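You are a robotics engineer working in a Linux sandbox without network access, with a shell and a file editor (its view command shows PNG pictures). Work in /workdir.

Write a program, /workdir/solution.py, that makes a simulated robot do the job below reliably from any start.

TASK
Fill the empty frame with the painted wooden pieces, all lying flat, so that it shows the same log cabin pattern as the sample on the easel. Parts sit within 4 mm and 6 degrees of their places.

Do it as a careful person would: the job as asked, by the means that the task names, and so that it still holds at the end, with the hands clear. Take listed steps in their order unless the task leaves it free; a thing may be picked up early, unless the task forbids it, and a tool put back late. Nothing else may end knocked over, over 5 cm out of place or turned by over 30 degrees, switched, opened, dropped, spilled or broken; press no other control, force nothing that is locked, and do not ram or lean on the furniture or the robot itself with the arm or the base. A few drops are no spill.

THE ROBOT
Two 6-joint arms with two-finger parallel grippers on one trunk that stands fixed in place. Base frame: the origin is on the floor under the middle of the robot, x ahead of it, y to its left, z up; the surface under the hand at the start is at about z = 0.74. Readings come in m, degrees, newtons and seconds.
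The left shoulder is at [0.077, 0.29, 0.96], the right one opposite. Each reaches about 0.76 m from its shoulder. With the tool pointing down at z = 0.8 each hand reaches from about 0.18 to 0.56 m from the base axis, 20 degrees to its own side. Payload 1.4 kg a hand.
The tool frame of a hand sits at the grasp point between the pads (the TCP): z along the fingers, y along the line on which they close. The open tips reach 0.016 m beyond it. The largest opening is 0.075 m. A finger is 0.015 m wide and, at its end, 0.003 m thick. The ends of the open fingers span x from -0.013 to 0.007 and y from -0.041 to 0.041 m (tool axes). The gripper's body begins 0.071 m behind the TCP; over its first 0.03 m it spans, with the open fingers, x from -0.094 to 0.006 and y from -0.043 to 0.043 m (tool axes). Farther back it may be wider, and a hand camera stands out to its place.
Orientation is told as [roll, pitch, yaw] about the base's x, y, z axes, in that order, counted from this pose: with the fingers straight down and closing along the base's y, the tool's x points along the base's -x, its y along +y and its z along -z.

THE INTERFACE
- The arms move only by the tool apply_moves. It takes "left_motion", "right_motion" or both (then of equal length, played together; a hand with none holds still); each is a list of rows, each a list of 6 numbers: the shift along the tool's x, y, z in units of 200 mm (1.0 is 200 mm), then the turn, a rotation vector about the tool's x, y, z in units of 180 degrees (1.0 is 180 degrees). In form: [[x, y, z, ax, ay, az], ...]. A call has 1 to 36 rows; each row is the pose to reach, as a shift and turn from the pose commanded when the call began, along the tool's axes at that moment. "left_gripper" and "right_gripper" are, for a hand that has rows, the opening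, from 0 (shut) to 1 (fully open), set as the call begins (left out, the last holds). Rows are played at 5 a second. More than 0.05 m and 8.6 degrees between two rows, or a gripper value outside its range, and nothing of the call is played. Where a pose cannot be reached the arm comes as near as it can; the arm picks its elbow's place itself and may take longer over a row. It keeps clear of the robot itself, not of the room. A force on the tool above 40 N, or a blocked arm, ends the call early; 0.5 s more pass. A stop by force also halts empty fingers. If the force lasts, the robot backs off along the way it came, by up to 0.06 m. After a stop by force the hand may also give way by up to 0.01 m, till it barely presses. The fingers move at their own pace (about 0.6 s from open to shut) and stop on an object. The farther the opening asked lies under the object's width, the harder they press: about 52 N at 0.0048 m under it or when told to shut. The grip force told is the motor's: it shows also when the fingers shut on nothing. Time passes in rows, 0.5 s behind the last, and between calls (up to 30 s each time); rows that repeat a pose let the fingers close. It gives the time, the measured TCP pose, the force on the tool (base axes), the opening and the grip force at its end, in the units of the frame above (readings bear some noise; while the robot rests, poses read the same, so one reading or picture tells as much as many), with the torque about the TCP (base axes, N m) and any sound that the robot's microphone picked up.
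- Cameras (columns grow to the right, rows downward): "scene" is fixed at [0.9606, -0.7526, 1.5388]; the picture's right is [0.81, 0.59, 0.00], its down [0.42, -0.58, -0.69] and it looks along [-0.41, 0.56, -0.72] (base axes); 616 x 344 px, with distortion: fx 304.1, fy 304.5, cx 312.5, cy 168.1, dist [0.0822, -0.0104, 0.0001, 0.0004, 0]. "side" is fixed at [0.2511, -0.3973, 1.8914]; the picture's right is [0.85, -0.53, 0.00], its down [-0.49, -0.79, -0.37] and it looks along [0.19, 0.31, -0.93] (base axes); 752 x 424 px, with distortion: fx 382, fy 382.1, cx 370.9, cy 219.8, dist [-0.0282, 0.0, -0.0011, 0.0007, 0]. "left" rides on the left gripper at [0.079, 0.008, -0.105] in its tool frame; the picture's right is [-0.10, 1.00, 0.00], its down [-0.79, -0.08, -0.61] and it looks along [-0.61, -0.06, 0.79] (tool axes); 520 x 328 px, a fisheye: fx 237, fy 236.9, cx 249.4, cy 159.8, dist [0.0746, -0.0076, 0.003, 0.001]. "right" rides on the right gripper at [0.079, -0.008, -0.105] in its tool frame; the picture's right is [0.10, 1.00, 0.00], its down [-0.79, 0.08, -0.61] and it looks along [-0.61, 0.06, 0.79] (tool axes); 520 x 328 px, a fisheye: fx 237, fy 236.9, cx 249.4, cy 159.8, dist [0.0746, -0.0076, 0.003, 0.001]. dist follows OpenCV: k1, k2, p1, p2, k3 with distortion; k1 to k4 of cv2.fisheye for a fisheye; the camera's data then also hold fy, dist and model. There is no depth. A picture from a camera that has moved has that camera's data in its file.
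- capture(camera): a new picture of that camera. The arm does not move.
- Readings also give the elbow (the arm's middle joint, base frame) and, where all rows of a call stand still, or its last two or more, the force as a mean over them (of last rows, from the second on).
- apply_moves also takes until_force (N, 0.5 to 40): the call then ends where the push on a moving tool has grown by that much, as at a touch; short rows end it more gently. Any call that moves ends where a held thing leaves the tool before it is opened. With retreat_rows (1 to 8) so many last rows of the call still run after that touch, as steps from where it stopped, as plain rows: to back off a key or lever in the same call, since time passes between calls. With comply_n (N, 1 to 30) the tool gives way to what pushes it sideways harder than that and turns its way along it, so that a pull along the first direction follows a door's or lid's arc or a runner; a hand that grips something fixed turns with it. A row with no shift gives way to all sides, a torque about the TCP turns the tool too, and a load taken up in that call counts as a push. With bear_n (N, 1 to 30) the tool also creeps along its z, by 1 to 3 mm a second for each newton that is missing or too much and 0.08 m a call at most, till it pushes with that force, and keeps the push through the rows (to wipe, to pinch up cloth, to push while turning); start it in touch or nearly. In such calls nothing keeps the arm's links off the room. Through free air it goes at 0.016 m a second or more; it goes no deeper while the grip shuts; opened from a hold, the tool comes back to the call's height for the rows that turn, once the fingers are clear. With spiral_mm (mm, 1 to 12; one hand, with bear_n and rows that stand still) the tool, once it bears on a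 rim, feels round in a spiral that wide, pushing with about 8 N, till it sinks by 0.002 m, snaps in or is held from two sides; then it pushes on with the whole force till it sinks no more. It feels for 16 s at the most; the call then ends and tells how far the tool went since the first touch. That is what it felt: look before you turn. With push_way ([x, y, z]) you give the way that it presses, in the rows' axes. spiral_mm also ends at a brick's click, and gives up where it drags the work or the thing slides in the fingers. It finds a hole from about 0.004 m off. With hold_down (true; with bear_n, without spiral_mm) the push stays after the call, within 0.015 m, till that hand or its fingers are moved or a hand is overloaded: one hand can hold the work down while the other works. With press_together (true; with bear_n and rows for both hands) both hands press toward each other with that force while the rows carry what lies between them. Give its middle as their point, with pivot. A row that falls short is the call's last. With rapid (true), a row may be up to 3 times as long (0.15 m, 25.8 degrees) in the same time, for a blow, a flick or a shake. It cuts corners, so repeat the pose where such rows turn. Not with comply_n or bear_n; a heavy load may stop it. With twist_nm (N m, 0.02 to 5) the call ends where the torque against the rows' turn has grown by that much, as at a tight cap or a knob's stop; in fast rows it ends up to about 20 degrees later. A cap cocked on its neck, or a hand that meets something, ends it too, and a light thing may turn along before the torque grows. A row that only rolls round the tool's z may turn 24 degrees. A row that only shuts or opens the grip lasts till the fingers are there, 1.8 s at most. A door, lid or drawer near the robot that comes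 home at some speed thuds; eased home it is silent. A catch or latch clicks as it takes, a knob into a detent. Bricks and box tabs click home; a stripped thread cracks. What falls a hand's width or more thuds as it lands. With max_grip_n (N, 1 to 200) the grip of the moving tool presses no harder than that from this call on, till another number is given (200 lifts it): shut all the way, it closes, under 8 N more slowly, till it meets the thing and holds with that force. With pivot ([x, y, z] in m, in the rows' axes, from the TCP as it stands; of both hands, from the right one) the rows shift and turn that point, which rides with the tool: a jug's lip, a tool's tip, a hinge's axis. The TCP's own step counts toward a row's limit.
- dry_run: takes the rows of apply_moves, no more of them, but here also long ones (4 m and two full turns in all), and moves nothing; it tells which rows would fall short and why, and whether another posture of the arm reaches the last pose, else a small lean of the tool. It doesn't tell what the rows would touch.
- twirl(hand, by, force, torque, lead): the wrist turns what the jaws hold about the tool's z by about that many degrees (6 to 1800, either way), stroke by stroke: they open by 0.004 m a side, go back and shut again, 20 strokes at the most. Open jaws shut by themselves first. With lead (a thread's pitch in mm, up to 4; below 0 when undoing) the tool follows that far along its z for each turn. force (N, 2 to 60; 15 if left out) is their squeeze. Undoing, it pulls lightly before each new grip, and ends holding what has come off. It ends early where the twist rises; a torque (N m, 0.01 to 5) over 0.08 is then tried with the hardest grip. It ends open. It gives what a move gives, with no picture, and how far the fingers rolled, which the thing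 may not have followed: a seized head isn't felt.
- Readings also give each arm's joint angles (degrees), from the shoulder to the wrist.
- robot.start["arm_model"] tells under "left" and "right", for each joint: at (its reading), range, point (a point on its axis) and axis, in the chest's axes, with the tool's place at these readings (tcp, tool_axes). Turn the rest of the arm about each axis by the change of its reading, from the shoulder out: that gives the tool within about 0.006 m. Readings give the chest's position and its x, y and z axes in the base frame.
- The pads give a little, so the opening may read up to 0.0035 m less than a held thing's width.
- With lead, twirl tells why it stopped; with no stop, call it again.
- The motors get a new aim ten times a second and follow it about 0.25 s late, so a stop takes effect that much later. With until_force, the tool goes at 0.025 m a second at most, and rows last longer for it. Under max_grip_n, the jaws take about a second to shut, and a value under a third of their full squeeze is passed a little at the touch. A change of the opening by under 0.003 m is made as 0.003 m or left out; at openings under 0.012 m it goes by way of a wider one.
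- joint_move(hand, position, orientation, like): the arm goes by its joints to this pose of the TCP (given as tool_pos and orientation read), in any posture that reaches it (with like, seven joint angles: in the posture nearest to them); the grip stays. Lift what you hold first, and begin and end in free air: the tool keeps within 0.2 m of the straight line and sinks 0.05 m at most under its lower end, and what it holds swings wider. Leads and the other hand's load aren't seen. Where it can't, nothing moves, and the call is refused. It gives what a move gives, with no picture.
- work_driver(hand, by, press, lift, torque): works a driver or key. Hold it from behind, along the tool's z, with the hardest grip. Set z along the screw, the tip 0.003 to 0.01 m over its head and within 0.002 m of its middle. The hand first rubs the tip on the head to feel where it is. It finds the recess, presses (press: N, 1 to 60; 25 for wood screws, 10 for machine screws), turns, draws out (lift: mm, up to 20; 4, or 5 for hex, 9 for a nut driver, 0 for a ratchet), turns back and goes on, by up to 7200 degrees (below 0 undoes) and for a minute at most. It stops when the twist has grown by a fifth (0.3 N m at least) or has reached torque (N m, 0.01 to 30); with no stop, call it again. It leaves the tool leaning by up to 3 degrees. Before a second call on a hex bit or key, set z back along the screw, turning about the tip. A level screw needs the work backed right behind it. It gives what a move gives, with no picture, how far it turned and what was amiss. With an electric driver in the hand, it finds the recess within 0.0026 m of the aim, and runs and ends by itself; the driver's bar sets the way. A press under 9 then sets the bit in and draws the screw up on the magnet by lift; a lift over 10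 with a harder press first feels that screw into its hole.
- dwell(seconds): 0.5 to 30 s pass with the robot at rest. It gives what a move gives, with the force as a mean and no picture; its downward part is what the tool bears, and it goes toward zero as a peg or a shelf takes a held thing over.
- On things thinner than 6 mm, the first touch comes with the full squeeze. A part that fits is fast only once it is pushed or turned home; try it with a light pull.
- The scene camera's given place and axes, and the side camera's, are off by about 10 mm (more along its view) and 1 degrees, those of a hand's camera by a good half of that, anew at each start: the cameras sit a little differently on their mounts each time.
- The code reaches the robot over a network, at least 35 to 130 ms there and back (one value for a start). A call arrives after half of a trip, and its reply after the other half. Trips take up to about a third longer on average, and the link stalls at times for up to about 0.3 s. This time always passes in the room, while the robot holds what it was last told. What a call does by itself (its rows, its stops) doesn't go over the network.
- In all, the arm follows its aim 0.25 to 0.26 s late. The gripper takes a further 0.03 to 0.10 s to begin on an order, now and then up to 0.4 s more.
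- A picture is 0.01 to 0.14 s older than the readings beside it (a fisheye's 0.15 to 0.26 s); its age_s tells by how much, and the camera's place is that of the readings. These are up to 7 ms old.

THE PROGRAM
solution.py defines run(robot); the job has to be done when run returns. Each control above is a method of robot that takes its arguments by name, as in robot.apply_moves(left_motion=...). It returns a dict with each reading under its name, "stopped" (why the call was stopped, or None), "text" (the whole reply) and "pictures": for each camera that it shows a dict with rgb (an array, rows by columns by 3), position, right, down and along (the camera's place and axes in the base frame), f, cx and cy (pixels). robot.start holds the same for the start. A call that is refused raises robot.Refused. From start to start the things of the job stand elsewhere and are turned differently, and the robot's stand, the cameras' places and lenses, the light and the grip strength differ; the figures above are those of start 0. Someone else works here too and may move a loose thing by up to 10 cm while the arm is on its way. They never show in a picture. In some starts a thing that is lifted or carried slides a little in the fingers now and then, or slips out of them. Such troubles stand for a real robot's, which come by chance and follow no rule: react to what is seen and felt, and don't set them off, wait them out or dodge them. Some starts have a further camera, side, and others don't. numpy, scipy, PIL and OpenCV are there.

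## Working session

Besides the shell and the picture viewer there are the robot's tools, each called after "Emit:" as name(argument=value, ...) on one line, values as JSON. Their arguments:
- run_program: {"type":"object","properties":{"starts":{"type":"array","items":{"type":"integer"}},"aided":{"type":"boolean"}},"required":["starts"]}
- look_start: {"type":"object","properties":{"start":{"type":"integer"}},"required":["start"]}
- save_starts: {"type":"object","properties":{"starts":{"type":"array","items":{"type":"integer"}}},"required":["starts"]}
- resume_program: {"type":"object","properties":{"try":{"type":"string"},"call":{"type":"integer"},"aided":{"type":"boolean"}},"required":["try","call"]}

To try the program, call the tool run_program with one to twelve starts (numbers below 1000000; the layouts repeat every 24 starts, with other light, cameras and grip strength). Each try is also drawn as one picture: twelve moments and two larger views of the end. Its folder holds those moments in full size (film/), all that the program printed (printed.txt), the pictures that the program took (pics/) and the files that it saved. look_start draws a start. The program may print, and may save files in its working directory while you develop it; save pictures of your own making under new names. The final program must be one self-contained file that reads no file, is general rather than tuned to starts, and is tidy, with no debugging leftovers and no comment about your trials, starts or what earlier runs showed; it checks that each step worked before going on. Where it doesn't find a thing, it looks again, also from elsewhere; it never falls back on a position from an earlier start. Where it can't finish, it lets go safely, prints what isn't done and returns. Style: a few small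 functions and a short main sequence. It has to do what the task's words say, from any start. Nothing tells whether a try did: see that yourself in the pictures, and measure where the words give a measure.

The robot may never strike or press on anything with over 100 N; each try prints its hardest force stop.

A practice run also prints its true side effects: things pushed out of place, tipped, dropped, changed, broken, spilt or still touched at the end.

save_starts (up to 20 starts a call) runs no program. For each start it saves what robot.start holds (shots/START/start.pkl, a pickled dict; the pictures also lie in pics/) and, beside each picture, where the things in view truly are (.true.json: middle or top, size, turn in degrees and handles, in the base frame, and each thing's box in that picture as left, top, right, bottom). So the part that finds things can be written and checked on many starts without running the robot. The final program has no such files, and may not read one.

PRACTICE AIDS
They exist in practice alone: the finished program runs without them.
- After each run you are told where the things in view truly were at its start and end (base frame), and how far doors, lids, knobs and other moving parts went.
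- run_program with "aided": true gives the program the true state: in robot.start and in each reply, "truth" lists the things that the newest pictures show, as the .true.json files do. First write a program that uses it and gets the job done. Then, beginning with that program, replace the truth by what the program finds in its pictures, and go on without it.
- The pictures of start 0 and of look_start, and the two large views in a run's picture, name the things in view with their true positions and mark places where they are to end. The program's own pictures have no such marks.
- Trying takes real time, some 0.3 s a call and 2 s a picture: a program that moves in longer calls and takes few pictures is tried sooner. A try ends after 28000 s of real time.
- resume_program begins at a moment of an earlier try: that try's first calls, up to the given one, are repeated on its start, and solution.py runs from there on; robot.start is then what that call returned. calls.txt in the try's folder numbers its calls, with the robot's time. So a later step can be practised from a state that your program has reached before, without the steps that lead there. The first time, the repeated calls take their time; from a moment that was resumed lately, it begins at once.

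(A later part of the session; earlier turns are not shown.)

```bash
cd /workdir && cat src/a_base.py src/b_things.py src/c_view.py src/d_arm.py
```

```text
"""Lay the painted pieces into the frame as a log cabin pattern.

The hand cameras calibrate the arms and keep track of the frame and the pieces.
The frame is filled from its far left corner: each piece is held by its upper
half, slid against its neighbours, let go, checked and corrected if need be.
"""
import time

import cv2
import numpy as np
from scipy.optimize import linear_sum_assignment
from scipy.spatial.transform import Rotation

MM, DEG = 0.001, np.pi / 180
X, Y, Z = np.eye(3)

# ---------------------------------------------------------------- geometry

DOWN = np.diag([-1.0, 1.0, -1.0])
UPPER_ARM, FOREARM, ELBOW_BEND, WRIST, SHOULDER = 0.264, 0.2522, 0.24016, 0.0744, 0.02
WRIST_TO_TCP = np.array([0.044, 0.0, 0.1659])
JOINT_LOW = np.array([-100, -80, 32, -84, -84, -114]) * DEG
JOINT_HIGH = np.array([100, 114, 150, 84, 84, 114]) * DEG


def rot(axis, angle):
    """Rotation matrices about one coordinate axis."""
    angle = np.asarray(angle, float)
    i, j = (axis + 1) % 3, (axis + 2) % 3
    R = np.zeros(angle.shape + (3, 3))
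    R[..., axis, axis] = 1
    R[..., i, i] = R[..., j, j] = np.cos(angle)
    R[..., j, i] = np.sin(angle)
    R[..., i, j] = -R[..., j, i]
    return R


def euler(angles):
    return rot(2, angles[..., 2]) @ rot(1, angles[..., 1]) @ rot(0, angles[..., 0])


def angles_of(R):
    return Rotation.from_matrix(R).as_euler("xyz")


def apply(R, v):
    return np.einsum("...ij,...j->...i", R, v)


def unapply(R, v):
    return np.einsum("...ji,...j->...i", R, v)


def chain(*poses):
    """Compose poses, each a pair of axes and position told in the axes of the one before."""
    R, p = poses[0]
    for turn, shift in poses[1:]:
        R, p = R @ turn, p + apply(R, shift)
    return R, p


def invert(pose):
    return np.swapaxes(pose[0], -1, -2), -unapply(*pose)


def shifted(pose, shift):
    return pose[0], pose[1] + shift


def norm(v):
    return np.sqrt((v * v).sum(-1))


def box_distance(points, half):
    """Distance of points from a box about the origin; negative inside it."""
    gaps = abs(points) - half
    return norm(np.maximum(gaps, 0)) + np.minimum(gaps.max(-1), 0)


def carried(poses, points):
    """Points given in the axes of a pose, for each of the poses."""
    return poses[1][..., None, :] + points @ np.swapaxes(poses[0], -1, -2)


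def pick_of(poses, index):
    return poses[0][index], poses[1][index]


def wrap(angle, period=2 * np.pi):
    return (angle + period / 2) % period - period / 2


def grid(*axes):
    """All combinations of the given values, one to a row."""
    return np.stack(np.meshgrid(*axes, indexing="ij"), -1).reshape(-1, len(axes)).astype(float)


def forward(q):
    """Tool pose of an ideal arm, seen from its base."""
    upper = q[..., 1]
    fore = upper + q[..., 2] - ELBOW_BEND
    pitch = upper + q[..., 2] + q[..., 3]
    out = SHOULDER + UPPER_ARM * np.sin(upper) + FOREARM * np.sin(fore) + WRIST * np.sin(pitch)
    up = UPPER_ARM * np.cos(upper) + FOREARM * np.cos(fore) + WRIST * np.cos(pitch)
    R = rot(2, q[..., 0]) @ rot(1, pitch) @ rot(0, q[..., 4]) @ rot(2, q[..., 5])
    wrist = np.stack([out * np.cos(q[..., 0]), out * np.sin(q[..., 0]), up], -1)
    return R, wrist + R @ WRIST_TO_TCP


def inverse(R, p, straightest=1.0):
    """Joint angles of an ideal arm; out of reach, its elbow is as straight as allowed."""
    wrist = p - R @ WRIST_TO_TCP
    swing = np.arctan2(wrist[..., 1], wrist[..., 0])
    M = rot(2, -swing) @ R
    pitch = np.arctan2(M[..., 0, 2], M[..., 2, 2]) % (2 * np.pi)
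    out = norm(wrist[..., :2]) - SHOULDER - WRIST * np.sin(pitch)
    up = wrist[..., 2] - WRIST * np.cos(pitch)
    cosine = (out**2 + up**2 - UPPER_ARM**2 - FOREARM**2) / (2 * UPPER_ARM * FOREARM)
    bend = np.arccos(np.clip(cosine, -1, straightest))
    upper = np.arctan2(out, up) - np.arctan2(FOREARM * np.sin(bend), UPPER_ARM + FOREARM * np.cos(bend))
    elbow = bend + ELBOW_BEND
    lean = -np.arcsin(np.clip(M[..., 1, 2], -1, 1))
    roll = np.arctan2(M[..., 1, 0], M[..., 1, 1])
    return np.stack([swing, upper, elbow, pitch - upper - elbow, lean, roll], -1)


# ---------------------------------------------------------------- the things

TABLE = 0.74
STRIP = 18 * MM
FRAME_OUT, FRAME_IN, FRAME_HEIGHT, FRAME_FLOOR = 103 * MM, 91 * MM, 14 * MM, 6 * MM
FLOOR = FRAME_FLOOR - FRAME_HEIGHT / 2
COLOURS = ["red", "white", "green", "yellow", "blue", "pink", "purple", "cream", "teal"]
RED, WHITE, CREAM, DARK, OTHER, HIDDEN = 0, 1, 7, 9, 10, 11
ORDER = [16, 13, 12, 9, 8, 5, 4, 1, 0, 2, 3, 6, 7, 10, 11, 14, 15]
SIGNS = grid(*[[-1, 1]] * 3)


def face_edges(half, offset=0.0):
    """Samples along the edges of a box: point, along, outward, face normal, (share, room, depth)."""
    rows = []
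    for face, side, along in [(0, 1, 2), (0, 2, 1), (1, 0, 2), (1, 2, 0), (2, 0, 1), (2, 1, 0)]:
        count = max(3, round(half[along] / (4.5 * MM)))
        for up, out in grid([-1, 1], [-1, 1]):
            normal, outward, tangent = up * np.eye(3)[face], out * np.eye(3)[side], np.eye(3)[along]
            for step in (2 * np.arange(count) + 1) / count - 1:
                point = offset + (normal + outward + step * tangent) * half
                rows.append([point, tangent, outward, normal, [count**-0.5, min(half[side], 6 * MM), 2 * half[face]]])
    return np.array(rows)


class Body:
    """A rigid thing whose pose is tracked in the room, in the frame or in a hand."""

    def __init__(self, colour, size, slot=None):
        self.colour, self.half, self.slot = colour, np.array(size) / 2, slot
        self.paint = WHITE if colour == CREAM else colour
        self.parent, self.known, self.seen, self.play = None, False, False, None
        self.fit, self.shown, self.proof, self.nudges = 0.0, 0.0, 0.1, 0
        self.flips = rot(2, np.arange(0, 360, 90 if size[0] == size[1] else 180) * DEG)
        self.boxes = [(np.zeros(3), self.half)]
        self.edges = face_edges(self.half)

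    def __str__(self):
        return f"{COLOURS[self.colour]} piece of {2 * self.half[0] / MM:.0f} mm"


def make_frame():
    frame = Body(DARK, [2 * FRAME_OUT, 2 * FRAME_OUT, FRAME_HEIGHT])
    middle, thick = (FRAME_OUT + FRAME_IN) / 2, (FRAME_OUT - FRAME_IN) / 2
    frame.boxes = [(side * middle * axis, frame.half - (FRAME_OUT - thick) * axis)
                   for axis in (X, Y) for side in (-1, 1)]
    inner = face_edges(np.array([FRAME_IN, FRAME_IN, FRAME_HEIGHT / 2]))
    inner = inner[inner[:, 3, 2] > 0]
    inner[:, 2] *= -1
    inner[:, 4, 2] -= FRAME_FLOOR
    frame.edges = np.concatenate([frame.edges, inner])
    return frame


def make_pieces():
    """The log cabin: strips wind clockwise round the square; x is the sample's top, y its left."""
    pieces = [Body(RED, [2 * STRIP, 2 * STRIP, STRIP], (np.zeros(2), 0))]
    low, high = np.full(2, -STRIP), np.full(2, STRIP)
    for n in range(16):
        across, side = [(0, 1), (1, -1), (0, -1), (1, 1)][n % 4]
        centre, rim = (low + high) / 2, high if side > 0 else low
        centre[across] = rim[across] + side * STRIP / 2
        pieces.append(Body(1 + n // 2, [(high - low)[1 - across], STRIP, STRIP], (centre, 1 - across)))
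        rim[across] += side * STRIP
    return pieces


def slot_half(piece):
    return piece.half[[piece.slot[1], 1 - piece.slot[1]]]


def outline(piece):
    """Points along the piece's two lower edges."""
    return grid(np.linspace(-1, 1, 13), [-1, 1], [-1]) * piece.half


# Sections of a finger from its tip up: z, x of its back and front, y of its inner and outer face.
FINGER = np.array([[16, -5, 4, 0, 3], [8, -13, 7, 0, 4], [-11, -31, 7, 0, 7], [-52, -68, 7, 2, 22], [-66, -75, 7, 3, 24]]) * MM
PALM = np.array([-43, 0, -103]) * MM, np.array([52, 45, 33]) * MM
CAMERA_BOX = np.array([88, 0, -122]) * MM, np.array([12, 22, 13]) * MM
STAND = np.array([0.03, 0, 0.82]), np.array([0.14, 0.43, 0.04])


def finger_sections(opening):
    """Corners of both fingers in tool axes, by finger, section and corner."""
    return np.array([[[[x, side * (opening / 2 + y), z] for x in (back, front) for y in (inner, outer)]
                      for z, back, front, inner, outer in FINGER] for side in (-1, 1)])


def wireframe(corners, steps):
    """Points on all lines between the given corners."""
    share = np.linspace(0, 1, steps)[:, None, None]
    first, second = np.triu_indices(len(corners), 1)
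    return (corners[first] * share + corners[second] * (1 - share)).reshape(-1, 3)


def finger_points(opening):
    return np.concatenate([np.linspace(finger[n], finger[n + 1], steps, endpoint=False).reshape(-1, 3)
                           for finger in finger_sections(opening) for n, steps in enumerate((3, 6, 5))])


def body_points():
    lattice = grid(*[np.linspace(-1, 1, 4)] * 3)
    return np.concatenate([centre + lattice[abs(lattice).max(1) == 1] * half for centre, half in (PALM, CAMERA_BOX)])


# ---------------------------------------------------------------- pictures

HUES = {"red": (-12, 10), "green": (84, 156), "teal": (164, 204), "blue": (208, 242),
        "purple": (248, 290), "pink": (292, 346), "yellow": (40, 72)}


class View:
    """One fisheye picture from a hand, with the arm's readings at that moment."""

    def __init__(self, picture, arm):
        self.arm, self.q, self.opening = arm, arm.joints_in(picture), arm.opening
        self.rgb = np.ascontiguousarray(picture["rgb"], np.uint8)
        self.size = np.array(self.rgb.shape[1::-1])
        self.focal = np.array([picture["f"], picture["fy"]])
        self.centre = np.array([picture["cx"], picture["cy"]])
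        self.lens = np.r_[picture["dist"][::-1], 1]
        self.labels = None

    def pixels(self, points):
        """Where points given in camera axes appear."""
        off_axis = norm(points[..., :2]) + 1e-12
        angle = np.minimum(np.arctan2(off_axis, points[..., 2]), 1.5)
        scale = angle * np.polyval(self.lens, angle**2) / off_axis
        return points[..., :2] * scale[..., None] * self.focal + self.centre

    def project(self, points):
        R, p = self.arm.camera(self.q)
        return self.pixels((points - p) @ R)

    def on_plane(self, pixels, height, error=None):
        """Where the rays through these pixels meet a level plane."""
        flat = (pixels - self.centre) / self.focal
        angle = radius = norm(flat) + 1e-12
        for _ in range(5):
            angle = radius / np.polyval(self.lens, angle**2)
        R, p = self.arm.camera(self.q, error)
        rays = np.c_[flat * (np.sin(angle) / radius)[:, None], np.cos(angle)] @ np.swapaxes(R, -1, -2)
        return p[..., None, :] + rays * (height - p[..., None, 2:]) / np.minimum(rays[..., 2:], -1e-3)

    def hide(self, labels, corners, rim=1):
        """Mark as hidden what the convex body with these corners covers."""
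        pixels = self.project(wireframe(corners, 7))
        pixels = pixels[norm(pixels - self.centre) < 1.55 * self.focal[0]]
        if len(pixels):
            hull = cv2.convexHull(pixels.round().astype(np.int32))
            cv2.fillConvexPoly(labels, hull, HIDDEN)
            cv2.polylines(labels, [hull], True, HIDDEN, rim)

    def label(self):
        """Sort the pixels by paint; those covered by the hand count as hidden."""
        smooth = cv2.GaussianBlur(self.rgb.astype(np.float32), (0, 0), 0.7)
        hue, saturation, value = cv2.split(cv2.cvtColor(smooth * self.arm.balance, cv2.COLOR_RGB2HSV))
        tone = {name: (hue - low) % 360 < high - low for name, (low, high) in HUES.items()}
        pale = saturation < np.interp(hue, [10, 20, 30, 45, 72, 85], [0.1, 0.18, 0.24, 0.3, 0.3, 0.1])
        tone["white"] = tone["cream"] = pale & (value > 0.8)
        tone["pink"] &= (saturation > 0.12) & (saturation < 0.62) & (value > 0.6)
        for name, least in (("red", 0.65), ("yellow", 0.4), ("green", 0.3), ("teal", 0.38), ("blue", 0.45), ("purple", 0.35)):
            tone[name] &= (saturation > least) & (value > 0.12)
        dark = (value < 0.7) & ((hue < 22) | (hue > 180) | (saturation < 0.3))
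        self.labels = np.select([tone[name] for name in COLOURS] + [dark], list(range(10)), OTHER).astype(np.uint8)
        R, p = self.arm.tool(self.q)
        parts = [finger[i:i + 2].reshape(-1, 3) for finger in finger_sections(self.opening) for i in range(4)]
        for corners in parts + [PALM[0] + SIGNS * (PALM[1] + 4 * MM)]:
            self.hide(self.labels, p + corners @ R.T, 6)
        rows, columns = np.indices(self.labels.shape)
        self.labels[np.hypot(columns - self.centre[0], rows - self.centre[1]) > 1.16 * self.focal[0]] = HIDDEN
        self.labels[:2] = self.labels[-2:] = self.labels[:, :2] = self.labels[:, -2:] = HIDDEN

    def at(self, pixels, image=None):
        index = np.clip(pixels + 0.5, 0, self.size - 1).astype(int)
        return (self.labels if image is None else image)[index[..., 1], index[..., 0]]

    def patches(self, paint, labels=None):
        """The pixels of every patch of this paint that is wholly in sight."""
        near_hidden = cv2.dilate(np.uint8(self.labels == HIDDEN), np.ones((3, 3))) > 0
        count, patches, stats, _ = cv2.connectedComponentsWithStats(np.uint8((self.labels if labels is None else labels) == paint))
        return [np.argwhere(patches == n)[:, ::-1] for n in range(1, count)
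                if stats[n, 4] > 80 and not near_hidden[patches == n].any()]

    def find_edges(self, pixels, inner, normal, reach):
        """Search across each expected edge for the step that leaves the face's colour."""
        image, taps = self.rgb.astype(np.float32), np.array([[-1], [0], [1]])
        tangent = (normal[:, ::-1] * [1, -1])[:, None, None]

        def sample(centres):
            spots = (centres[:, :, None] + taps * tangent).reshape(len(pixels), -1, 2).astype(np.float32)
            return cv2.remap(image, spots, None, cv2.INTER_LINEAR).reshape(len(pixels), -1, 3, 3).mean(2)

        steps = np.arange(-reach - 2, reach + 2.1, 0.5)
        profile = sample(pixels[:, None] + steps[:, None] * normal[:, None])
        slope = norm(profile[:, 5:-3] - profile[:, 3:-5])
        jump = norm(profile[:, 7:-1] - profile[:, 1:-7])
        foreign = norm(profile[:, 1:-7] - sample(inner[:, None]))
        score = (slope * np.exp(-(foreign / (0.5 * jump + 5)) ** 2))[:, 1:-1]
        score *= (slope[:, 1:-1] >= slope[:, 2:]) & (slope[:, 1:-1] >= slope[:, :-2])
        best, rows = score.argmax(1), np.arange(len(pixels))
        before, peak, after = (slope[rows, best + k] for k in range(3))
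        shift = steps[best + 5] + 0.25 * np.clip((before - after) / (before - 2 * peak + after - 1e-6), -1, 1)
        return pixels + shift[:, None] * normal, score[rows, best]


def fingertip_pixels(views):
    """The open fingers are the part of the picture that never shows the table's colour."""
    warmth = [cv2.GaussianBlur(view.rgb[..., 0].astype(np.float32) - view.rgb[..., 2], (0, 0), 0.7) for view in views]
    warmth = np.percentile(warmth, 80, axis=0)
    grey = np.uint8(warmth < 0.4 * np.percentile(warmth[:100], 80))
    patches = cv2.connectedComponents(grey)[1]
    hand = np.argwhere(patches == patches[-15, patches.shape[1] // 2])[:, ::-1]
    R, p = views[0].arm.mount()
    tips = []
    for expected in views[0].pixels((fingertips(views[0].opening) - p) @ R):
        finger = hand[abs(hand[:, 0] - expected[0]) < 55]
        top = finger[:, 1].min()
        tips.append([finger[finger[:, 1] <= top + 2, 0].mean(), top])
    return np.array(tips)


def fingertips(opening):
    return np.array([[FINGER[0, 2], side * (opening / 2 + 1.2 * MM), FINGER[0, 0]] for side in (-1, 1)])


# ---------------------------------------------------------------- the arms

# What may be wrong with an arm's readings: lasting and passing joint offsets,
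# shift and turn of its base, shift and turn of its camera.
ARM_DOUBT = np.r_[[3 * DEG] * 6, [0.1 * DEG] * 6, [8 * MM] * 3, [1 * DEG] * 3, [5 * MM] * 3, [0.7 * DEG] * 3]
WIDEST = 75 * MM


def camera_of(picture):
    axes = np.array([picture[key] for key in ("right", "down", "along")]).T
    return Rotation.from_matrix(axes).as_matrix(), np.array(picture["position"])


class Arm:
    """Moves one arm to true poses, allowing for its reading errors and joint friction."""

    def __init__(self, robot, side, error):
        self.robot, self.side, self.error = robot, side, error
        self.mirror = 1 if side == "right" else -1
        self.base = np.array([0.06, -0.3 * self.mirror, 0.96])
        self.friction = np.array([0.3, 0.9, 0.52, 0.26, 0.46, 0.48]) * DEG
        self.sag = np.array([0.0, 0.1, 0.05, 0.0, 0.0, 0.0]) * DEG
        self.balance = np.ones(3, np.float32)
        self.read(robot.start)
        self.aim, self.q_seen, self.parked, self.failures = self.q, self.q, True, []
        (R, p), (axes, place) = forward(self.q), camera_of(robot.start["pictures"][side])
        self.given_mount = R.T @ axes, R.T @ (place - self.base - p)

    def joints_in(self, picture):
        """The joint readings at the moment of a picture."""
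        axes, place = camera_of(picture)
        R = axes @ self.given_mount[0].T
        return inverse(R, place - R @ self.given_mount[1] - self.base)

    def read(self, reply):
        R = euler(np.array(reply[self.side + "_orientation"]) * DEG) @ DOWN
        self.q = inverse(R, reply[self.side + "_tool_pos"] - self.base)
        self.opening = reply[self.side + "_gripper_width"]

    def tool(self, q=None, error=None):
        """True pose of the tool at these joint readings."""
        q, error = self.q if q is None else q, self.error if error is None else error
        R, p = forward(q + error[..., :6] + error[..., 6:12])
        base_turn = euler(error[..., 15:18])
        return base_turn @ R, self.base + error[..., 12:15] + apply(base_turn, p)

    def mount(self, error=None):
        error = self.error if error is None else error
        return euler(error[..., 21:24]) @ self.given_mount[0], self.given_mount[1] + error[..., 18:21]

    def camera(self, q, error=None):
        (R, p), (turn, shift) = self.tool(q, error), self.mount(error)
        return R @ turn, p + apply(R, shift)

    def joints(self, R, p):
        """Joint readings at which the tool truly has this pose."""
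        base_turn = euler(self.error[15:18])
        q = inverse(base_turn.T @ R, (p - self.base - self.error[12:15]) @ base_turn, np.cos(17 * DEG))
        return q - self.error[:6] - self.error[6:12]

    def leeway(self, q):
        """How far these joint angles are from their limits, and from bringing the hand too near the stand."""
        palm = carried(shifted(forward(q), self.base - STAND[0]), PALM[0] + SIGNS * PALM[1])
        q = q + min(self.error[2] + self.error[8], 0) * np.eye(6)[2]
        return np.minimum(np.minimum(q - JOINT_LOW, JOINT_HIGH - q).min(-1), (box_distance(palm, STAND[1]).min(-1) - 0.02) / 0.1)

    def stretch(self, q):
        """From 0 for a bent arm to 1 for one so straight that it sways."""
        return np.clip((52 * DEG - q[..., 2]) / (20 * DEG), 0, 1)

    def fail(self, pose):
        """Note a pose at which something went wrong, so that the next try is a different one."""
        self.failures.append(self.joints(*pose))

    def station(self, bearing, radius, height, tilt, lean, turn):
        """Joint angles for a pose given from the arm's base, mirrored for the left arm."""
        bearing, lean, turn = np.array([bearing, lean, turn]) * self.mirror * DEG
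        R = rot(2, bearing) @ rot(1, -tilt * DEG) @ rot(0, lean) @ rot(2, turn) @ DOWN
        return inverse(R, rot(2, bearing) @ [radius, 0, height - self.base[2]])

    def order(self, control, **arguments):
        """Give the robot an order and take its readings; tells whether it was carried out to the end."""
        try:
            reply = control(**arguments)
        except self.robot.Refused as refusal:
            print("The", self.side, "arm refused a move:", refusal)
            return False
        self.read(reply)
        return not reply["stopped"]

    def jump(self, q):
        """Go by the joints through free air; this also fixes the commanded pose."""
        R, p = forward(q)
        done = self.order(self.robot.joint_move, hand=self.side, position=(p + self.base).tolist(),
                          orientation=(angles_of(R @ DOWN) / DEG).tolist())
        self.aim = q if done else self.q

    def play(self, aims, opening=None):
        """Command these joint angles in turn; tells whether the arm got through."""
        path = [self.aim]
        for aim in aims:
            R, p = forward(np.linspace(path[-1], aim, 11))
            turns = Rotation.from_matrix(R[:-1].transpose(0, 2, 1) @ R[1:]).magnitude()
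            steps = 10 * max(norm(np.diff(p, axis=0)).max() / 0.046, turns.max() / (7.8 * DEG))
            path.extend(np.linspace(path[-1], aim, int(steps) + 2)[1:])
        grip = {} if opening is None else {self.side + "_gripper": float(np.clip(opening / WIDEST, 0, 1))}
        for first in range(1, len(path), 36):
            part = np.array(path[first:first + 36])
            turn, shift = chain(invert(forward(self.aim)), forward(part))
            rows = np.c_[shift / 0.2, Rotation.from_matrix(turn).as_rotvec() / np.pi]
            done = self.order(self.robot.apply_moves, **{self.side + "_motion": rows.tolist()}, **grip)
            self.aim = part[-1]
            if not done or abs(self.q - self.aim).max() > (6 + 5 * self.stretch(self.aim)) * DEG:
                self.jump(np.clip(self.joints(*shifted(self.tool(), 0.015 * Z)), JOINT_LOW, JOINT_HIGH))
                return False
        return True

    def glide(self, pose, opening=None, speed=0.08, free=False):
        """Move straight to a true pose, leading each joint by its friction, which is learnt from moves in free air."""
        R, p = self.tool()
        turn = Rotation.from_matrix(R.T @ pose[0]).as_rotvec()
        stretch = self.stretch(self.joints(*pose))
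        count = 3 + int(5 * max(norm(pose[1] - p) / speed, norm(turn) / (20 * DEG)) + 8 * stretch)
        share = np.sin(np.linspace(0, np.pi / 2, count + 1))[:, None]
        q = self.joints(R @ Rotation.from_rotvec(share * turn).as_matrix(), p + share * (pose[1] - p))
        way = np.tanh(np.diff(q, axis=0) / np.diff(share, axis=0) / (0.1 * DEG))
        aims = q[1:] + self.friction * way - self.sag
        done = self.play([*aims] + [aims[-1]] * int(1 + 5 * stretch), opening)
        if done and free:
            miss = np.clip(self.q - q[-1], -0.4 * DEG, 0.4 * DEG) * (abs(q[-1] - q[0]) > 0.5 * DEG)
            self.friction -= 0.08 * miss * way[-1]
            self.sag += 0.08 * miss
        return done

    def reach(self, pose, opening=None):
        """Glide to a pose, again if it is missed by much; tells whether the tool got there."""
        for attempt, within in enumerate(np.array([2.8, 3.3, 5]) * MM):
            if not self.glide(pose, opening, free=attempt == 0):
                break
            if norm(pose[1] - self.tool()[1]) < within:
                return True
        return False

    def rise(self, height, opening=None):
        return self.glide(shifted(self.tool(), height * Z), opening)

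    def grip(self, opening):
        self.play([self.q - self.sag] * 3, opening)
```

```bash
cd /workdir && cat src/f_survey.py src/g_plan.py
```

```text
# ---------------------------------------------------------------- the first survey

# Bearing, radius, height, tilt, lean and turn of the tool.
STATIONS = [(-55, 0.25, 0.96, -10, 0, 0), (-35, 0.4, 0.92, 0, 15, -40), (15, 0.35, 1.0, 10, 0, -100),
            (25, 0.4, 0.96, 10, 0, -75), (0, 0.35, 0.96, 20, -20, -20), (-10, 0.25, 0.94, -10, 0, 0),
            (45, 0.33, 0.93, 0, 0, 0), (20, 0.35, 0.96, 20, 20, 20), (-5, 0.3, 1.0, 10, -15, 40),
            (-5, 0.4, 1.0, 30, 0, 75), (-35, 0.35, 1.0, 10, 0, 100)]
PARKED = (-60, 0.28, 0.98, 0, 0, 0)
TABLE_TINT = np.array([1.0, 0.72, 0.46])
CELL = 3 * MM
CELLS = grid(np.arange(-0.1, 1.0, CELL), np.arange(-1.0, 0.9, CELL))
MAP_SHAPE = len(np.arange(-0.1, 1.0, CELL)), -1


def balance_colours(arm, views):
    """Scale the camera's channels so that the table gets its usual tint."""
    pixels = np.concatenate([view.rgb[:200:4, 100:420:4].reshape(-1, 3) for view in views]).astype(float)
    warmth = pixels[:, 0] - pixels[:, 2]
    arm.balance = np.float32(TABLE_TINT / np.median(pixels[warmth > 0.6 * np.percentile(warmth, 97)], axis=0))


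def calibrate_fingers(world, arm, views):
    found, prior = fingertip_pixels(views), world.state.copy()
    for _ in range(3):
        R, p = arm.mount(arm.error + np.r_[np.zeros((1, 24)), 1e-6 * np.eye(24)])
        pixels = views[0].pixels((fingertips(views[0].opening) - p[:, None]) @ R).reshape(25, 4)
        jacobian = np.zeros((4, len(prior)))
        jacobian[:, arm.index] = (pixels[1:] - pixels[0]).T / 1e-6
        cov = world.correct(prior, world.cov, jacobian, found.ravel() - pixels[0], np.ones(4))
    world.cov = cov


def calibrate_roughly(world, views):
    """Adjust the arms until patches of the same paint coincide between the pictures."""
    blobs = [[(paint, pixels) for paint in range(DARK) if paint != WHITE for pixels in view.patches(paint)] for view in views]
    centres = [np.array([pixels.mean(0) for _, pixels in found]).reshape(-1, 2) for found in blobs]
    source, colour = np.array([(n, colour) for n, found in enumerate(blobs) for colour, _ in found]).T
    first, second = np.nonzero((colour[:, None] == colour) & (source[:, None] < source))
    prior = world.state.copy()
    for scale in np.geomspace(0.06, 0.005, 16):
        errors = world.state[:48] + np.r_[np.zeros((1, 48)), 1e-6 * np.eye(48)]
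        spots = np.concatenate([view.on_plane(pixels, TABLE + 0.6 * STRIP, errors[:, view.arm.index])
                                for view, pixels in zip(views, centres)], axis=1)[..., :2]
        near = norm(spots[0] - np.array([views[n].arm.base[:2] for n in source])) < 0.85
        gaps = spots[:, first] - spots[:, second]
        weight = near[first] * near[second] / (1 + (norm(gaps[0]) / scale) ** 2) ** 2 / scale**2
        jacobian = np.zeros((2 * len(first), len(prior)))
        jacobian[:, :48] = (gaps[1:] - gaps[0]).reshape(48, -1).T / 1e-6
        world.correct(prior, world.cov, jacobian, -gaps[0].ravel(), np.repeat(weight, 2))


def paint_map(views, height):
    """For each cell of a level plane, the share of the pictures that show each label there."""
    votes = np.zeros((len(CELLS), HIDDEN + 1), np.float32)
    points = np.c_[CELLS, np.full(len(CELLS), height)]
    for view in views:
        way = view.arm.camera(view.q)[1] - points
        weight = (way[:, 2] / norm(way)) ** 2 / norm(way)
        cells = np.flatnonzero(weight > 0.2)
        votes[cells, view.at(view.project(points[cells]))] += weight[cells]
    return (votes[:, :HIDDEN] / (votes[:, :HIDDEN].sum(1, keepdims=True) + 0.2)).reshape(*MAP_SHAPE, HIDDEN)


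def find_table(shares):
    """Distance of each cell from the table's edge."""
    bare = cv2.morphologyEx(np.uint8(shares[..., OTHER] > 0.6), cv2.MORPH_OPEN, np.ones((7, 7)))
    _, patches, stats, _ = cv2.connectedComponentsWithStats(bare)
    hull = cv2.convexHull(cv2.findNonZero(np.uint8(patches == 1 + stats[1:, 4].argmax())))
    return CELL * cv2.distanceTransform(cv2.fillConvexPoly(0 * bare, hull, 1), cv2.DIST_L2, 3)


def find_sample(world, views):
    """Pose of the sample on its easel, from the rings of paint round its red square."""
    marks = [(piece.slot[0] + slot_half(piece) * step * np.eye(2)[piece.slot[1]], piece.paint)
             for piece in world.pieces for step in (-0.7, 0, 0.7)]
    points, colours = np.array([[*xy, 0] for xy, _ in marks]), np.array([colour for _, colour in marks])

    def score(poses):
        R = rot(2, poses[:, 3]) @ rot(1, -poses[:, 4])
        spots = poses[:, None, :3] + points @ R.transpose(0, 2, 1)
        return np.mean([view.at(view.project(spots)) == colours for view in views], axis=(0, 2))

    guesses = []
    for view in views:
        count, _, stats, centres = cv2.connectedComponentsWithStats(np.uint8(view.labels == 0))
        for spot in view.on_plane(centres[1:][stats[1:, 4] > 40], TABLE + 0.108):
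            guesses += [[*spot, yaw, 59 * DEG] for yaw in np.arange(-80, 81, 20) * DEG]
    if not guesses:
        return None
    guesses = np.array(guesses)
    pose, fit = best_of(score, guesses[score(guesses).argmax()], np.array([0.01, 0.01, 0.01, 0.15, 0.05]), world.rng, 80, 7)
    return pose if fit > 0.05 else None


def find_frame(world, shares, facing):
    """The frame is a dark square with table all round it."""
    dark, cells = shares[..., DARK] - shares[..., OTHER], np.arange(-45, 46) * CELL
    best = -np.inf
    for yaw in facing + np.arange(-45, 45, 3) * DEG:
        extent = abs(grid(cells, cells) @ rot(2, yaw)[:2, :2]).max(1).reshape(91, 91)
        inside, ring = extent < FRAME_OUT, abs(extent - FRAME_OUT - 0.01) < 0.01
        response = cv2.filter2D(dark, -1, np.float32(inside / inside.sum() - ring / ring.sum())) * (world.table > 0.05)
        if response.max() > best:
            best, pose = response.max(), (rot(2, yaw), np.r_[CELLS[response.argmax()], TABLE + FRAME_HEIGHT / 2])
    if best > 1:
        world.put(world.frame, pose, LYING)
    return best > 1


def rectangle(points):
    """Centre, yaw, length and width of the least rectangle round some points of the table."""
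    centre, size, angle = cv2.minAreaRect(np.float32(points[:, :2] / MM))
    return np.r_[np.array(centre) * MM, (angle + 90 * (size[1] > size[0])) * DEG, max(size) * MM, min(size) * MM]


def find_pieces(world, shares):
    """Share out the patches of each paint among the pieces by their sizes."""
    for paint in {piece.paint for piece in world.pieces}:
        count, patches = cv2.connectedComponents(np.uint8((shares[..., paint] > 0.5) & (world.table > 0)))
        found = np.array([rectangle(CELLS[patches.ravel() == n]) for n in range(1, count)]).reshape(-1, 5)
        pieces = [piece for piece in world.pieces if piece.paint == paint]
        misfit = np.array([norm((found[:, 3:] - 2 * piece.half[:2]) * [1, 0.7]) for piece in pieces])
        for row, column in zip(*linear_sum_assignment(np.minimum(misfit, 22 * MM) ** 2)):
            if misfit[row, column] < 22 * MM:
                world.put(pieces[row], (rot(2, found[column, 2]), np.r_[found[column, :2], TABLE + STRIP / 2]), LYING)


def easel_boxes(sample):
    """The leaning board, and the ledge that it stands on."""
    level, foot = rot(2, sample[3]), np.r_[sample[:2], TABLE]
    board = level @ rot(1, -sample[4])
    return [(board, sample[:3] + board @ [0.015, 0, -0.015], np.array([0.135, 0.112, 0.022])),
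            (level, foot + level @ [0.01, 0, 0], np.array([0.085, 0.112, 0.025]))]


def table_margin(world, points):
    """How far points are inside the table's edge."""
    cells = np.clip((points[..., :2] - CELLS[0]) / CELL, 0, np.array(world.table.shape) - 1).astype(int)
    return world.table[cells[..., 0], cells[..., 1]]


def fit_to_patch(world, view, piece, pixels):
    """Lay a piece over a patch of its paint, flat on the table or propped up; gives how well that fits, and the pose."""
    trials = []
    for lift, play in ((0, LYING), (6 * MM, LOOSE), (13 * MM, LOOSE), (22 * MM, LOOSE)):
        x, y, yaw, length, _ = rectangle(view.on_plane(pixels, TABLE + STRIP + lift))
        if -14 * MM < length - 2 * piece.half[0] < 30 * MM and not any(trial[0] > 1.65 for trial in trials):
            world.put(piece, (rot(2, yaw), np.array([x, y, TABLE + STRIP / 2 + lift])), play)
            world.state[piece.index], score = world.guess(view, piece, world.state[piece.index], 1.5 * play)
            world.align_alone(view, [piece], (5, 3, 2))
            world.try_poses(view, piece, world.moved_along(piece, SLIDES[:2]), 0.04)
            pose = world.pose(piece)
            propped = world.clearance(carried(pose, outline(piece)), boxes=world.boxes([piece])) < 4 * MM
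            likely = 0.12 if lift == 0 else 0.0 if propped else -0.3
            trials.append(((piece.fit + max(score, 0)) * (piece.shown > 7) + likely, pose, play))
    piece.known = False
    return max(trials, key=lambda trial: trial[0], default=(0, None, None))


def discover(world, view, piece):
    """Look for a piece among the patches of its paint, telling it from others of that paint."""
    rivals = [other for other in world.pieces if other.paint == piece.paint and other.parent is None]
    before = {other: (world.pose(other), other.known, other.play) for other in rivals}
    labels = world.labels_without(view, [other for other in world.seated() if other.paint == piece.paint])
    state, cov, found = world.state.copy(), world.cov.copy(), {}
    for other in rivals:
        other.known = False
    for pixels in view.patches(piece.paint, labels):
        spot = view.on_plane(pixels.mean(0)[None], TABLE + STRIP)
        if (table_margin(world, spot) > 0 and norm(spot - view.arm.camera(view.q)[1]) < 0.5
                and world.clearance(spot[None] + 0.03 * Z, boxes=world.easel) > 0):
            *trial, winner = max(((*fit_to_patch(world, view, other, pixels), other) for other in rivals), key=lambda t: t[0])
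            elsewhere = before[winner][1] and winner is not piece and norm(before[winner][0][1] - spot) > 0.03
            if trial[0] > found.get(winner, [1.45 if elsewhere else 1.05])[0]:
                found[winner] = trial
    world.state[:], world.cov = state, cov
    for other in rivals:
        pose, other.known, other.play = before[other]
        if other in found and not (other.known and norm(pose[1] - found[other][1][1]) < 6 * MM):
            world.put(other, *found[other][1:])
        other.seen = other in found
    for other, (_, pose, _) in found.items():
        if piece not in found and piece.known and norm(before[piece][0][1] - pose[1]) < 0.02:
            world.put(piece, before[other][0], LYING)
            piece.known = before[other][1]
    return piece.seen


def make_map(world, views):
    """Calibrate both arms on the survey's pictures and find the things; tells whether sample and frame were found."""
    for arm in world.arms:
        own = [view for view in views if view.arm is arm]
        balance_colours(arm, own)
        calibrate_fingers(world, arm, own)
        for view in own:
            view.label()
    calibrate_roughly(world, views)
    world.table = find_table(paint_map(views, TABLE))
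    world.sample = find_sample(world, views)
    if world.sample is None:
        return False
    world.easel = easel_boxes(world.sample)
    for view in views:
        view.labels = world.labels_without(view, [])
    shares = paint_map(views, TABLE + 0.9 * STRIP)
    if not find_frame(world, shares, world.sample[3]):
        return False
    find_pieces(world, shares)
    cov = world.cov.copy()
    for _ in range(2):
        world.cov = cov.copy()
        for view in views:
            world.absorb(view)
    for piece in world.pieces:
        for view in views:
            if not piece.known:
                discover(world, view, piece)
    return True


# ---------------------------------------------------------------- planning

SLACK = FRAME_IN - 5 * STRIP
DEPTH, STANDOFF = 9 * MM, 5 * MM
SHORTS = np.arange(0, 140, 10) * MM


def room(world, poses, opening, without=(), held=None):
    """How far the hand, and what it holds, stays from the table and the things at each pose."""
    points = np.r_[body_points(), finger_points(opening)]
    if held is not None:
        points = np.r_[points, carried(world.local(held), outline(held)) @ DOWN]
    spots, margins = carried(poses, points), 4 * MM * (np.arange(len(points)) < len(body_points()))
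    above = (spots[..., 2] - margins).min(-1) - TABLE
    return np.minimum(world.clearance(spots, margins, world.boxes([*without, held])), above)


def room_above(world, pose, opening, without=()):
    """The least room on the way down to a pose."""
    return room(world, shifted(pose, np.array([[0], [0.025], [0.05], [0.08]]) * Z), opening, without).min()


def spread(world, pose):
    """The widest opening that the fingers have room for at a pose."""
    return next((opening for opening in (WIDEST, 0.05) if room(world, pose, opening) > 8 * MM), 0.028)


def strain(arm, poses):
    """Cost of working at these poses: it grows near the joints' limits and past failures, and is infinite beyond the limits."""
    q = arm.joints(*poses)
    leeway = np.minimum(arm.leeway(q), arm.leeway(arm.joints(*shifted(poses, 0.015 * Z))))
    cost = np.maximum(1 - leeway / (20 * DEG), 0) ** 2 + 2.5 * arm.stretch(q) ** 2
    cost = cost + sum(2 * np.exp(-(norm(q - failure) / (15 * DEG)) ** 2) for failure in arm.failures)
    return np.where(leeway > 0, cost, np.inf)


def lowest(R, opening):
    """Height of the fingertips' lowest corner over the TCP."""
    return (R[..., 2, :] @ finger_sections(0.0)[:, 0].reshape(-1, 3).T).min(-1) - abs(R[..., 2, 1]) * opening / 2


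def grip_cost(piece, grip):
    """A grip should be upright and central, with the piece's end in the camera's sight."""
    R, p = grip
    tips, back = p + 0.012 * R[..., 2], -R[..., 0] * [1, 1, 0]
    unseen = (tips * back).sum(-1) / norm(back) + piece.half[0] > 0.074
    return (norm(tips[..., :2]) / 0.08) ** 2 + (R[..., 2, 0] / np.sin(27 * DEG)) ** 2 + 0.5 * unseen


def grasps(piece, deep=False):
    """Ways to pinch a piece, by its upper half or deep and leaning: the tool's poses in its axes, the openings and the costs."""
    length, width = piece.half[:2]
    if deep:
        choices = np.linspace(-1, 1, 7) * (length - 7 * MM), np.arange(-20, 51, 10) * DEG, np.array([-22, -12, 0, 12, 22]) * DEG
    else:
        choices = np.arange(9 * MM - length, length - 8 * MM, 9 * MM), np.arange(-20, 31, 10) * DEG, [0]
    along, tilt, roll = grid(*choices).T
    R, opening = rot(0, roll) @ rot(1, -tilt) @ DOWN, (2 * width + 10 * MM) / np.cos(roll)
    tips = 3 * MM - STRIP / 2 if deep else STRIP / 2 - DEPTH
    p = np.c_[along - 0.012 * R[:, 0, 2], -0.016 * R[:, 1, 2], tips - lowest(R, opening)]
    cost = grip_cost(piece, (R, p)) + abs(roll) / (5 * DEG)
    return (R, p), opening, np.where(opening * abs(np.sin(roll)) < 11.5 * MM, cost, np.inf)


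def slot_pose(piece):
    """A piece's place in the frame's axes, packed tight into the far left corner."""
    return rot(2, piece.slot[1] * np.pi / 2), np.r_[piece.slot[0] + SLACK, FLOOR + STRIP / 2]


def placings(world, arm, piece, grips):
    """For each grip the cost of the best way to lay the piece, its flip and how far short of its place."""
    R, p = slot_pose(piece)
    shorts = SHORTS[(SHORTS == 0) | (p[0] - slot_half(piece)[0] - SHORTS > 0.02 - FRAME_IN)]
    flip, short = grid(range(len(piece.flips)), shorts).T
    spots = R @ piece.flips[flip.astype(int)], p + 0.014 * Z - short[:, None] * X
    poses = chain(world.pose(world.frame), spots, (grips[0][:, None], grips[1][:, None]))
    cost = strain(arm, poses) + 3 * (short > 0) + short / 0.03
    fine = np.isfinite(cost)
    cost[fine] += np.where(world.clearance(carried(pick_of(poses, fine), body_points()), boxes=world.easel) < 6 * MM, np.inf, 0)
    best = cost.argmin(1)
    return cost.min(1), piece.flips[flip[best].astype(int)], short[best]


def laying_costs(world, piece):
    """For each arm and grasp the cost of laying the piece; infinite where it is much worse than need be."""
    grips, _, cost = grasps(piece)
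    costs = np.array([cost + placings(world, arm, piece, grips)[0] for arm in world.arms])
    return np.where(costs < costs.min() + 1.8, costs, np.inf)


def plan_pick(world, piece):
    """The best arm, grip and opening: straight for the frame if possible, else for a first move."""
    pose, onward = world.pose(piece), laying_costs(world, piece)
    for deep in (False, True):
        grips, opening, cost = grasps(piece, deep)
        options = []
        for arm, laying in zip(world.arms, onward):
            for flip in piece.flips:
                turned = chain((flip, np.zeros(3)), grips)
                total = strain(arm, chain(pose, turned)) + (cost if deep else np.minimum(laying, cost / 4 + onward.min() + 2))
                options += [(total[n], arm, pick_of(turned, n), opening[n]) for n in np.flatnonzero(np.isfinite(total))]
        least, best = np.inf, None
        for total, arm, grip, width in sorted(options, key=lambda option: option[0]):
            if total < least:
                gap = room_above(world, chain(pose, grip), width, [piece])
                total += max(0.006 - gap, 0) / 0.003
                if gap > 1 * MM and total < least:
                    least, best = total, (arm, grip, width)
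        if best:
            return best
    return None


def plan_rest(world, arm, piece, grip):
    """A free spot to put the piece down on, from where it can be taken to the frame."""
    x, y, yaw = grid(np.arange(0.24, 0.62, 0.03), np.arange(-0.6, 0.61, 0.03), np.arange(0, 360, 30) * DEG).T
    spots = rot(2, yaw), np.c_[x, y, np.full(len(x), TABLE + STRIP / 2)]
    cost = strain(arm, chain(spots, grip)) + norm(spots[1][:, :2] - [0.36, 0])
    cost[table_margin(world, spots[1]) < piece.half[0] + 0.03] = np.inf
    spots, cost = pick_of(spots, np.isfinite(cost)), cost[np.isfinite(cost)]
    axis = spots[1][:, None] + np.linspace(-1, 1, 9)[:, None] * piece.half[0] * spots[0][:, None, :, 0]
    gap = world.clearance(axis, piece.half[1], world.boxes([piece]))
    cost += np.where(gap > 0.012, np.maximum(0.035 - gap, 0) / 0.01, np.inf)
    spots, cost = pick_of(spots, np.isfinite(cost)), cost[np.isfinite(cost)]
    grips, onward = grasps(piece)[0], np.full(len(cost), 20.0)
    for other, laying in zip(world.arms, laying_costs(world, piece)):
        for n in np.argsort(laying)[:8]:
            for flip in piece.flips:
                onward = np.minimum(onward, laying[n] + strain(other, chain(spots, (flip, np.zeros(3)), pick_of(grips, n))))
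    for n in np.argsort(cost + onward)[:50]:
        if room_above(world, shifted(chain(pick_of(spots, n), grip), 8 * MM * Z), 0.045, [piece]) > 4 * MM:
            return pick_of(spots, n)
    return None


def leaning(arm, spot, lean, yaw):
    """Tool axes that are turned by the yaw, then leant to reach out toward the spot."""
    bearing = np.arctan2(*(spot - arm.base)[1::-1])
    return rot(2, bearing) @ rot(1, -lean) @ rot(2, yaw - bearing) @ DOWN


def plan_push(world, piece, spot, way, distance):
    """An arm, a pose of its shut fingers (in the piece's axes) just short of a spot on the piece's side, and their stroke."""
    points, bottom = finger_points(0.0), world.pose(piece)[1][2] - STRIP / 2
    lean, turn, height = grid(np.array([0, 12, 24, 34, 44, 52, 60]) * DEG, np.arange(0, 360, 45) * DEG, np.array([5, 6.5, 9, 13.5]) * MM).T
    options = []
    for arm in world.arms:
        R = leaning(arm, spot, lean, np.arctan2(way[1], way[0]) + turn)
        fingers = points @ R.transpose(0, 2, 1)
        rise = height - lowest(R, 0.0)
        ahead = np.where(fingers[..., 2] + rise[:, None] < STRIP + 1 * MM, fingers @ way, -1)
        front = ahead > ahead.max(1, keepdims=True) - 1 * MM
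        slope = (ahead.max(1) - (finger_sections(0.0)[:, 0].reshape(-1, 3) @ (way @ R).T).max(0)) / (STRIP - height)
        p = spot - (fingers * front[..., None]).sum(1) / front.sum(1, keepdims=True)
        p[:, 2] = bottom + rise
        start, end = (R, p - STANDOFF * way), (R, p + distance * way)
        # A finger that slopes over the piece would pin it down, and a high push would roll one that is not flat.
        cost = 4 * slope**2 + height / (0.02 if piece.play is LYING else 0.003) + 0.6 * abs(np.sin(2 * turn))
        cost += strain(arm, start) + strain(arm, end) + lean / (40 * DEG)
        for n in np.flatnonzero(np.isfinite(cost)):
            gap = min(room_above(world, pick_of(start, n), 0.0), room_above(world, pick_of(end, n), 0.0, [piece]))
            if gap > 1.5 * MM:
                options.append((cost[n] + max(0.004 - gap, 0) / 0.002, arm, pick_of(start, n)))
    if not options:
        return None
    _, arm, start = min(options, key=lambda option: option[0])
    return arm, chain(invert(world.pose(piece)), start), (STANDOFF + distance) * way


def shoves(piece):
    """Pushes on a piece's sides, in its axes: spot, way, distance and the pose that friction lets the piece end in."""
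    length, width = piece.half[:2]
    sides = [(along * (length - 7 * MM) * X + side * width * Y, -side * Y) for along, side in grid(np.linspace(-1, 1, 5), [-1, 1])]
    sides += [(side * length * X, -side * X) for side in (-1, 1)]
    spot, way = np.array([(spot, rot(2, skew) @ way) for spot, way in sides for skew in (-0.4, 0, 0.4)]).transpose(1, 0, 2)
    turn, stages = np.zeros(len(spot)), []
    for distance in np.arange(1, 7) * 0.01:
        lever = apply(rot(2, turn), spot)
        turn = turn + 0.01 * np.cross(lever, way)[:, 2] / (norm(lever) ** 2 + (0.8 * length) ** 2)
        stages.append((spot, way, np.full(len(spot), distance), turn))
    spot, way, distance, turn = (np.concatenate(column) for column in zip(*stages[1::2]))
    return spot, way, distance, (rot(2, turn), spot + distance[:, None] * way - apply(rot(2, turn), spot))


def plan_shove(world, piece):
    """A push that brings a piece that cannot be pinched nearer, or into the open, and its outcome."""
    pose, (spot, way, distance, outcome) = world.pose(piece), shoves(piece)
    ends, (grips, _, grip_costs) = chain(pose, outcome), grasps(piece, deep=True)
    pinch = [(strain(arm, chain(pick_of(ends, np.s_[:, None]), (flip, np.zeros(3)), grips)) + grip_costs).min(1)
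             for arm in world.arms for flip in piece.flips]
    away = np.min([norm((ends[1] - arm.base)[:, :2]) for arm in world.arms], axis=0)
    rims = carried(ends, outline(piece) + 4 * MM * Z)
    fixed = world.boxes([other for other in world.pieces if other.parent is None or other is piece])
    cost = np.minimum(np.min(pinch, axis=0), 10) / 2 + np.maximum(away - 0.5, 0) / 0.015 + 10 * (outcome[0][:, 0, 0] < 0.8)
    cost += np.maximum(0.015 - world.clearance(rims, boxes=world.boxes([piece])), 0) / 0.004
    cost += 20 * (world.clearance(rims, boxes=fixed) < 0) + 20 * (table_margin(world, rims).min(1) < 0.01)
    for n in np.argsort(cost)[:60]:
        plan = plan_push(world, piece, carried(pose, spot)[n], pose[0] @ way[n], distance[n])
        if plan:
            return *plan, pick_of(outcome, n)
    return None


def gaps_of(world, piece):
    """How far each end of a piece is from its place, and the piece's axes, both in the frame's axes."""
    (R, p), (turn, place) = chain(invert(world.pose(world.frame)), world.pose(piece)), slot_pose(piece)
    R = max((R @ flip for flip in piece.flips), key=lambda R: R[:, 0] @ turn[:, 0])
    return place - p + np.outer([-1, 1], (turn - R)[:, 0]) * piece.half[0], R


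def plan_nudge(world, piece, extra):
    """A push that brings a piece in the frame toward its place, or down from what it rests on, and its outcome."""
    gaps, R = gaps_of(world, piece)
    along, across = piece.slot[1], 1 - piece.slot[1]
    downhill = R[:2, 2] * slot_half(piece)
    needs = np.maximum(gaps[:, :2], 0) if piece.play is LYING else gaps[:, :2] + downhill * (abs(downhill) > 1.5 * MM)
    lengthwise, sign = needs[:, along].mean(), np.sign(max(needs[:, across], key=abs))
    sideways = np.maximum(sign * needs[:, across], 0)
    if sideways.max() > min(abs(lengthwise), 3 * MM + 0.1 * abs(lengthwise)):
        share = 0.6 * np.clip(np.diff(sideways)[0] / (0.25 * sideways.sum() + 2 * MM), -1, 1)
        axis, need = across, np.interp(share, [-1, 1], sideways)
        offset = share * piece.half[0] * R[:, 0] - sign * R[:, 1:] @ (piece.half[1:] * np.sign(R[across, 1:]))
    else:
        axis, need, sign = along, abs(lengthwise), 1 if lengthwise >= 0 else -1
        offset = -sign * piece.half[0] * R[:, 0]
    turn, pose = world.pose(world.frame)[0], world.pose(piece)
    way, distance = sign * turn[:, axis], min(need + extra, 0.04)
    plan = plan_push(world, piece, pose[1] + turn @ offset, way, distance)
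    return plan and (*plan, (np.eye(3), min(need, distance) * way @ pose[0]))


def plan_view(world, spot, distance):
    """An arm and a pose from which its camera looks steeply at a spot, and otherwise than the last time."""
    yaw, tilt, extra = grid(np.arange(0, 360, 20) * DEG, np.arange(-45, 31, 15) * DEG, [0, 0.06, 0.14]).T
    R = rot(2, yaw) @ rot(1, -tilt) @ DOWN
    sight, last = R @ [-0.4, 0, 0.917], (spot - world.eye) / norm(spot - world.eye)
    options = []
    for arm in world.arms:
        poses = R, spot - (distance + extra)[:, None] * sight - R @ arm.given_mount[1]
        cost = strain(arm, poses) + 4 * (1 + sight[:, 2]) + extra / 0.1 + 4 * np.maximum(0.55 - norm(sight - last), 0)
        cost += 0.3 * abs(arm.joints(*poses) - arm.q).max(1) + 5 * (room(world, poses, WIDEST) < 0.02)
        options.append((cost.min(), arm, pick_of(poses, cost.argmin())))
    cost, *best = min(options, key=lambda option: option[0])
    return best if np.isfinite(cost) else None
```

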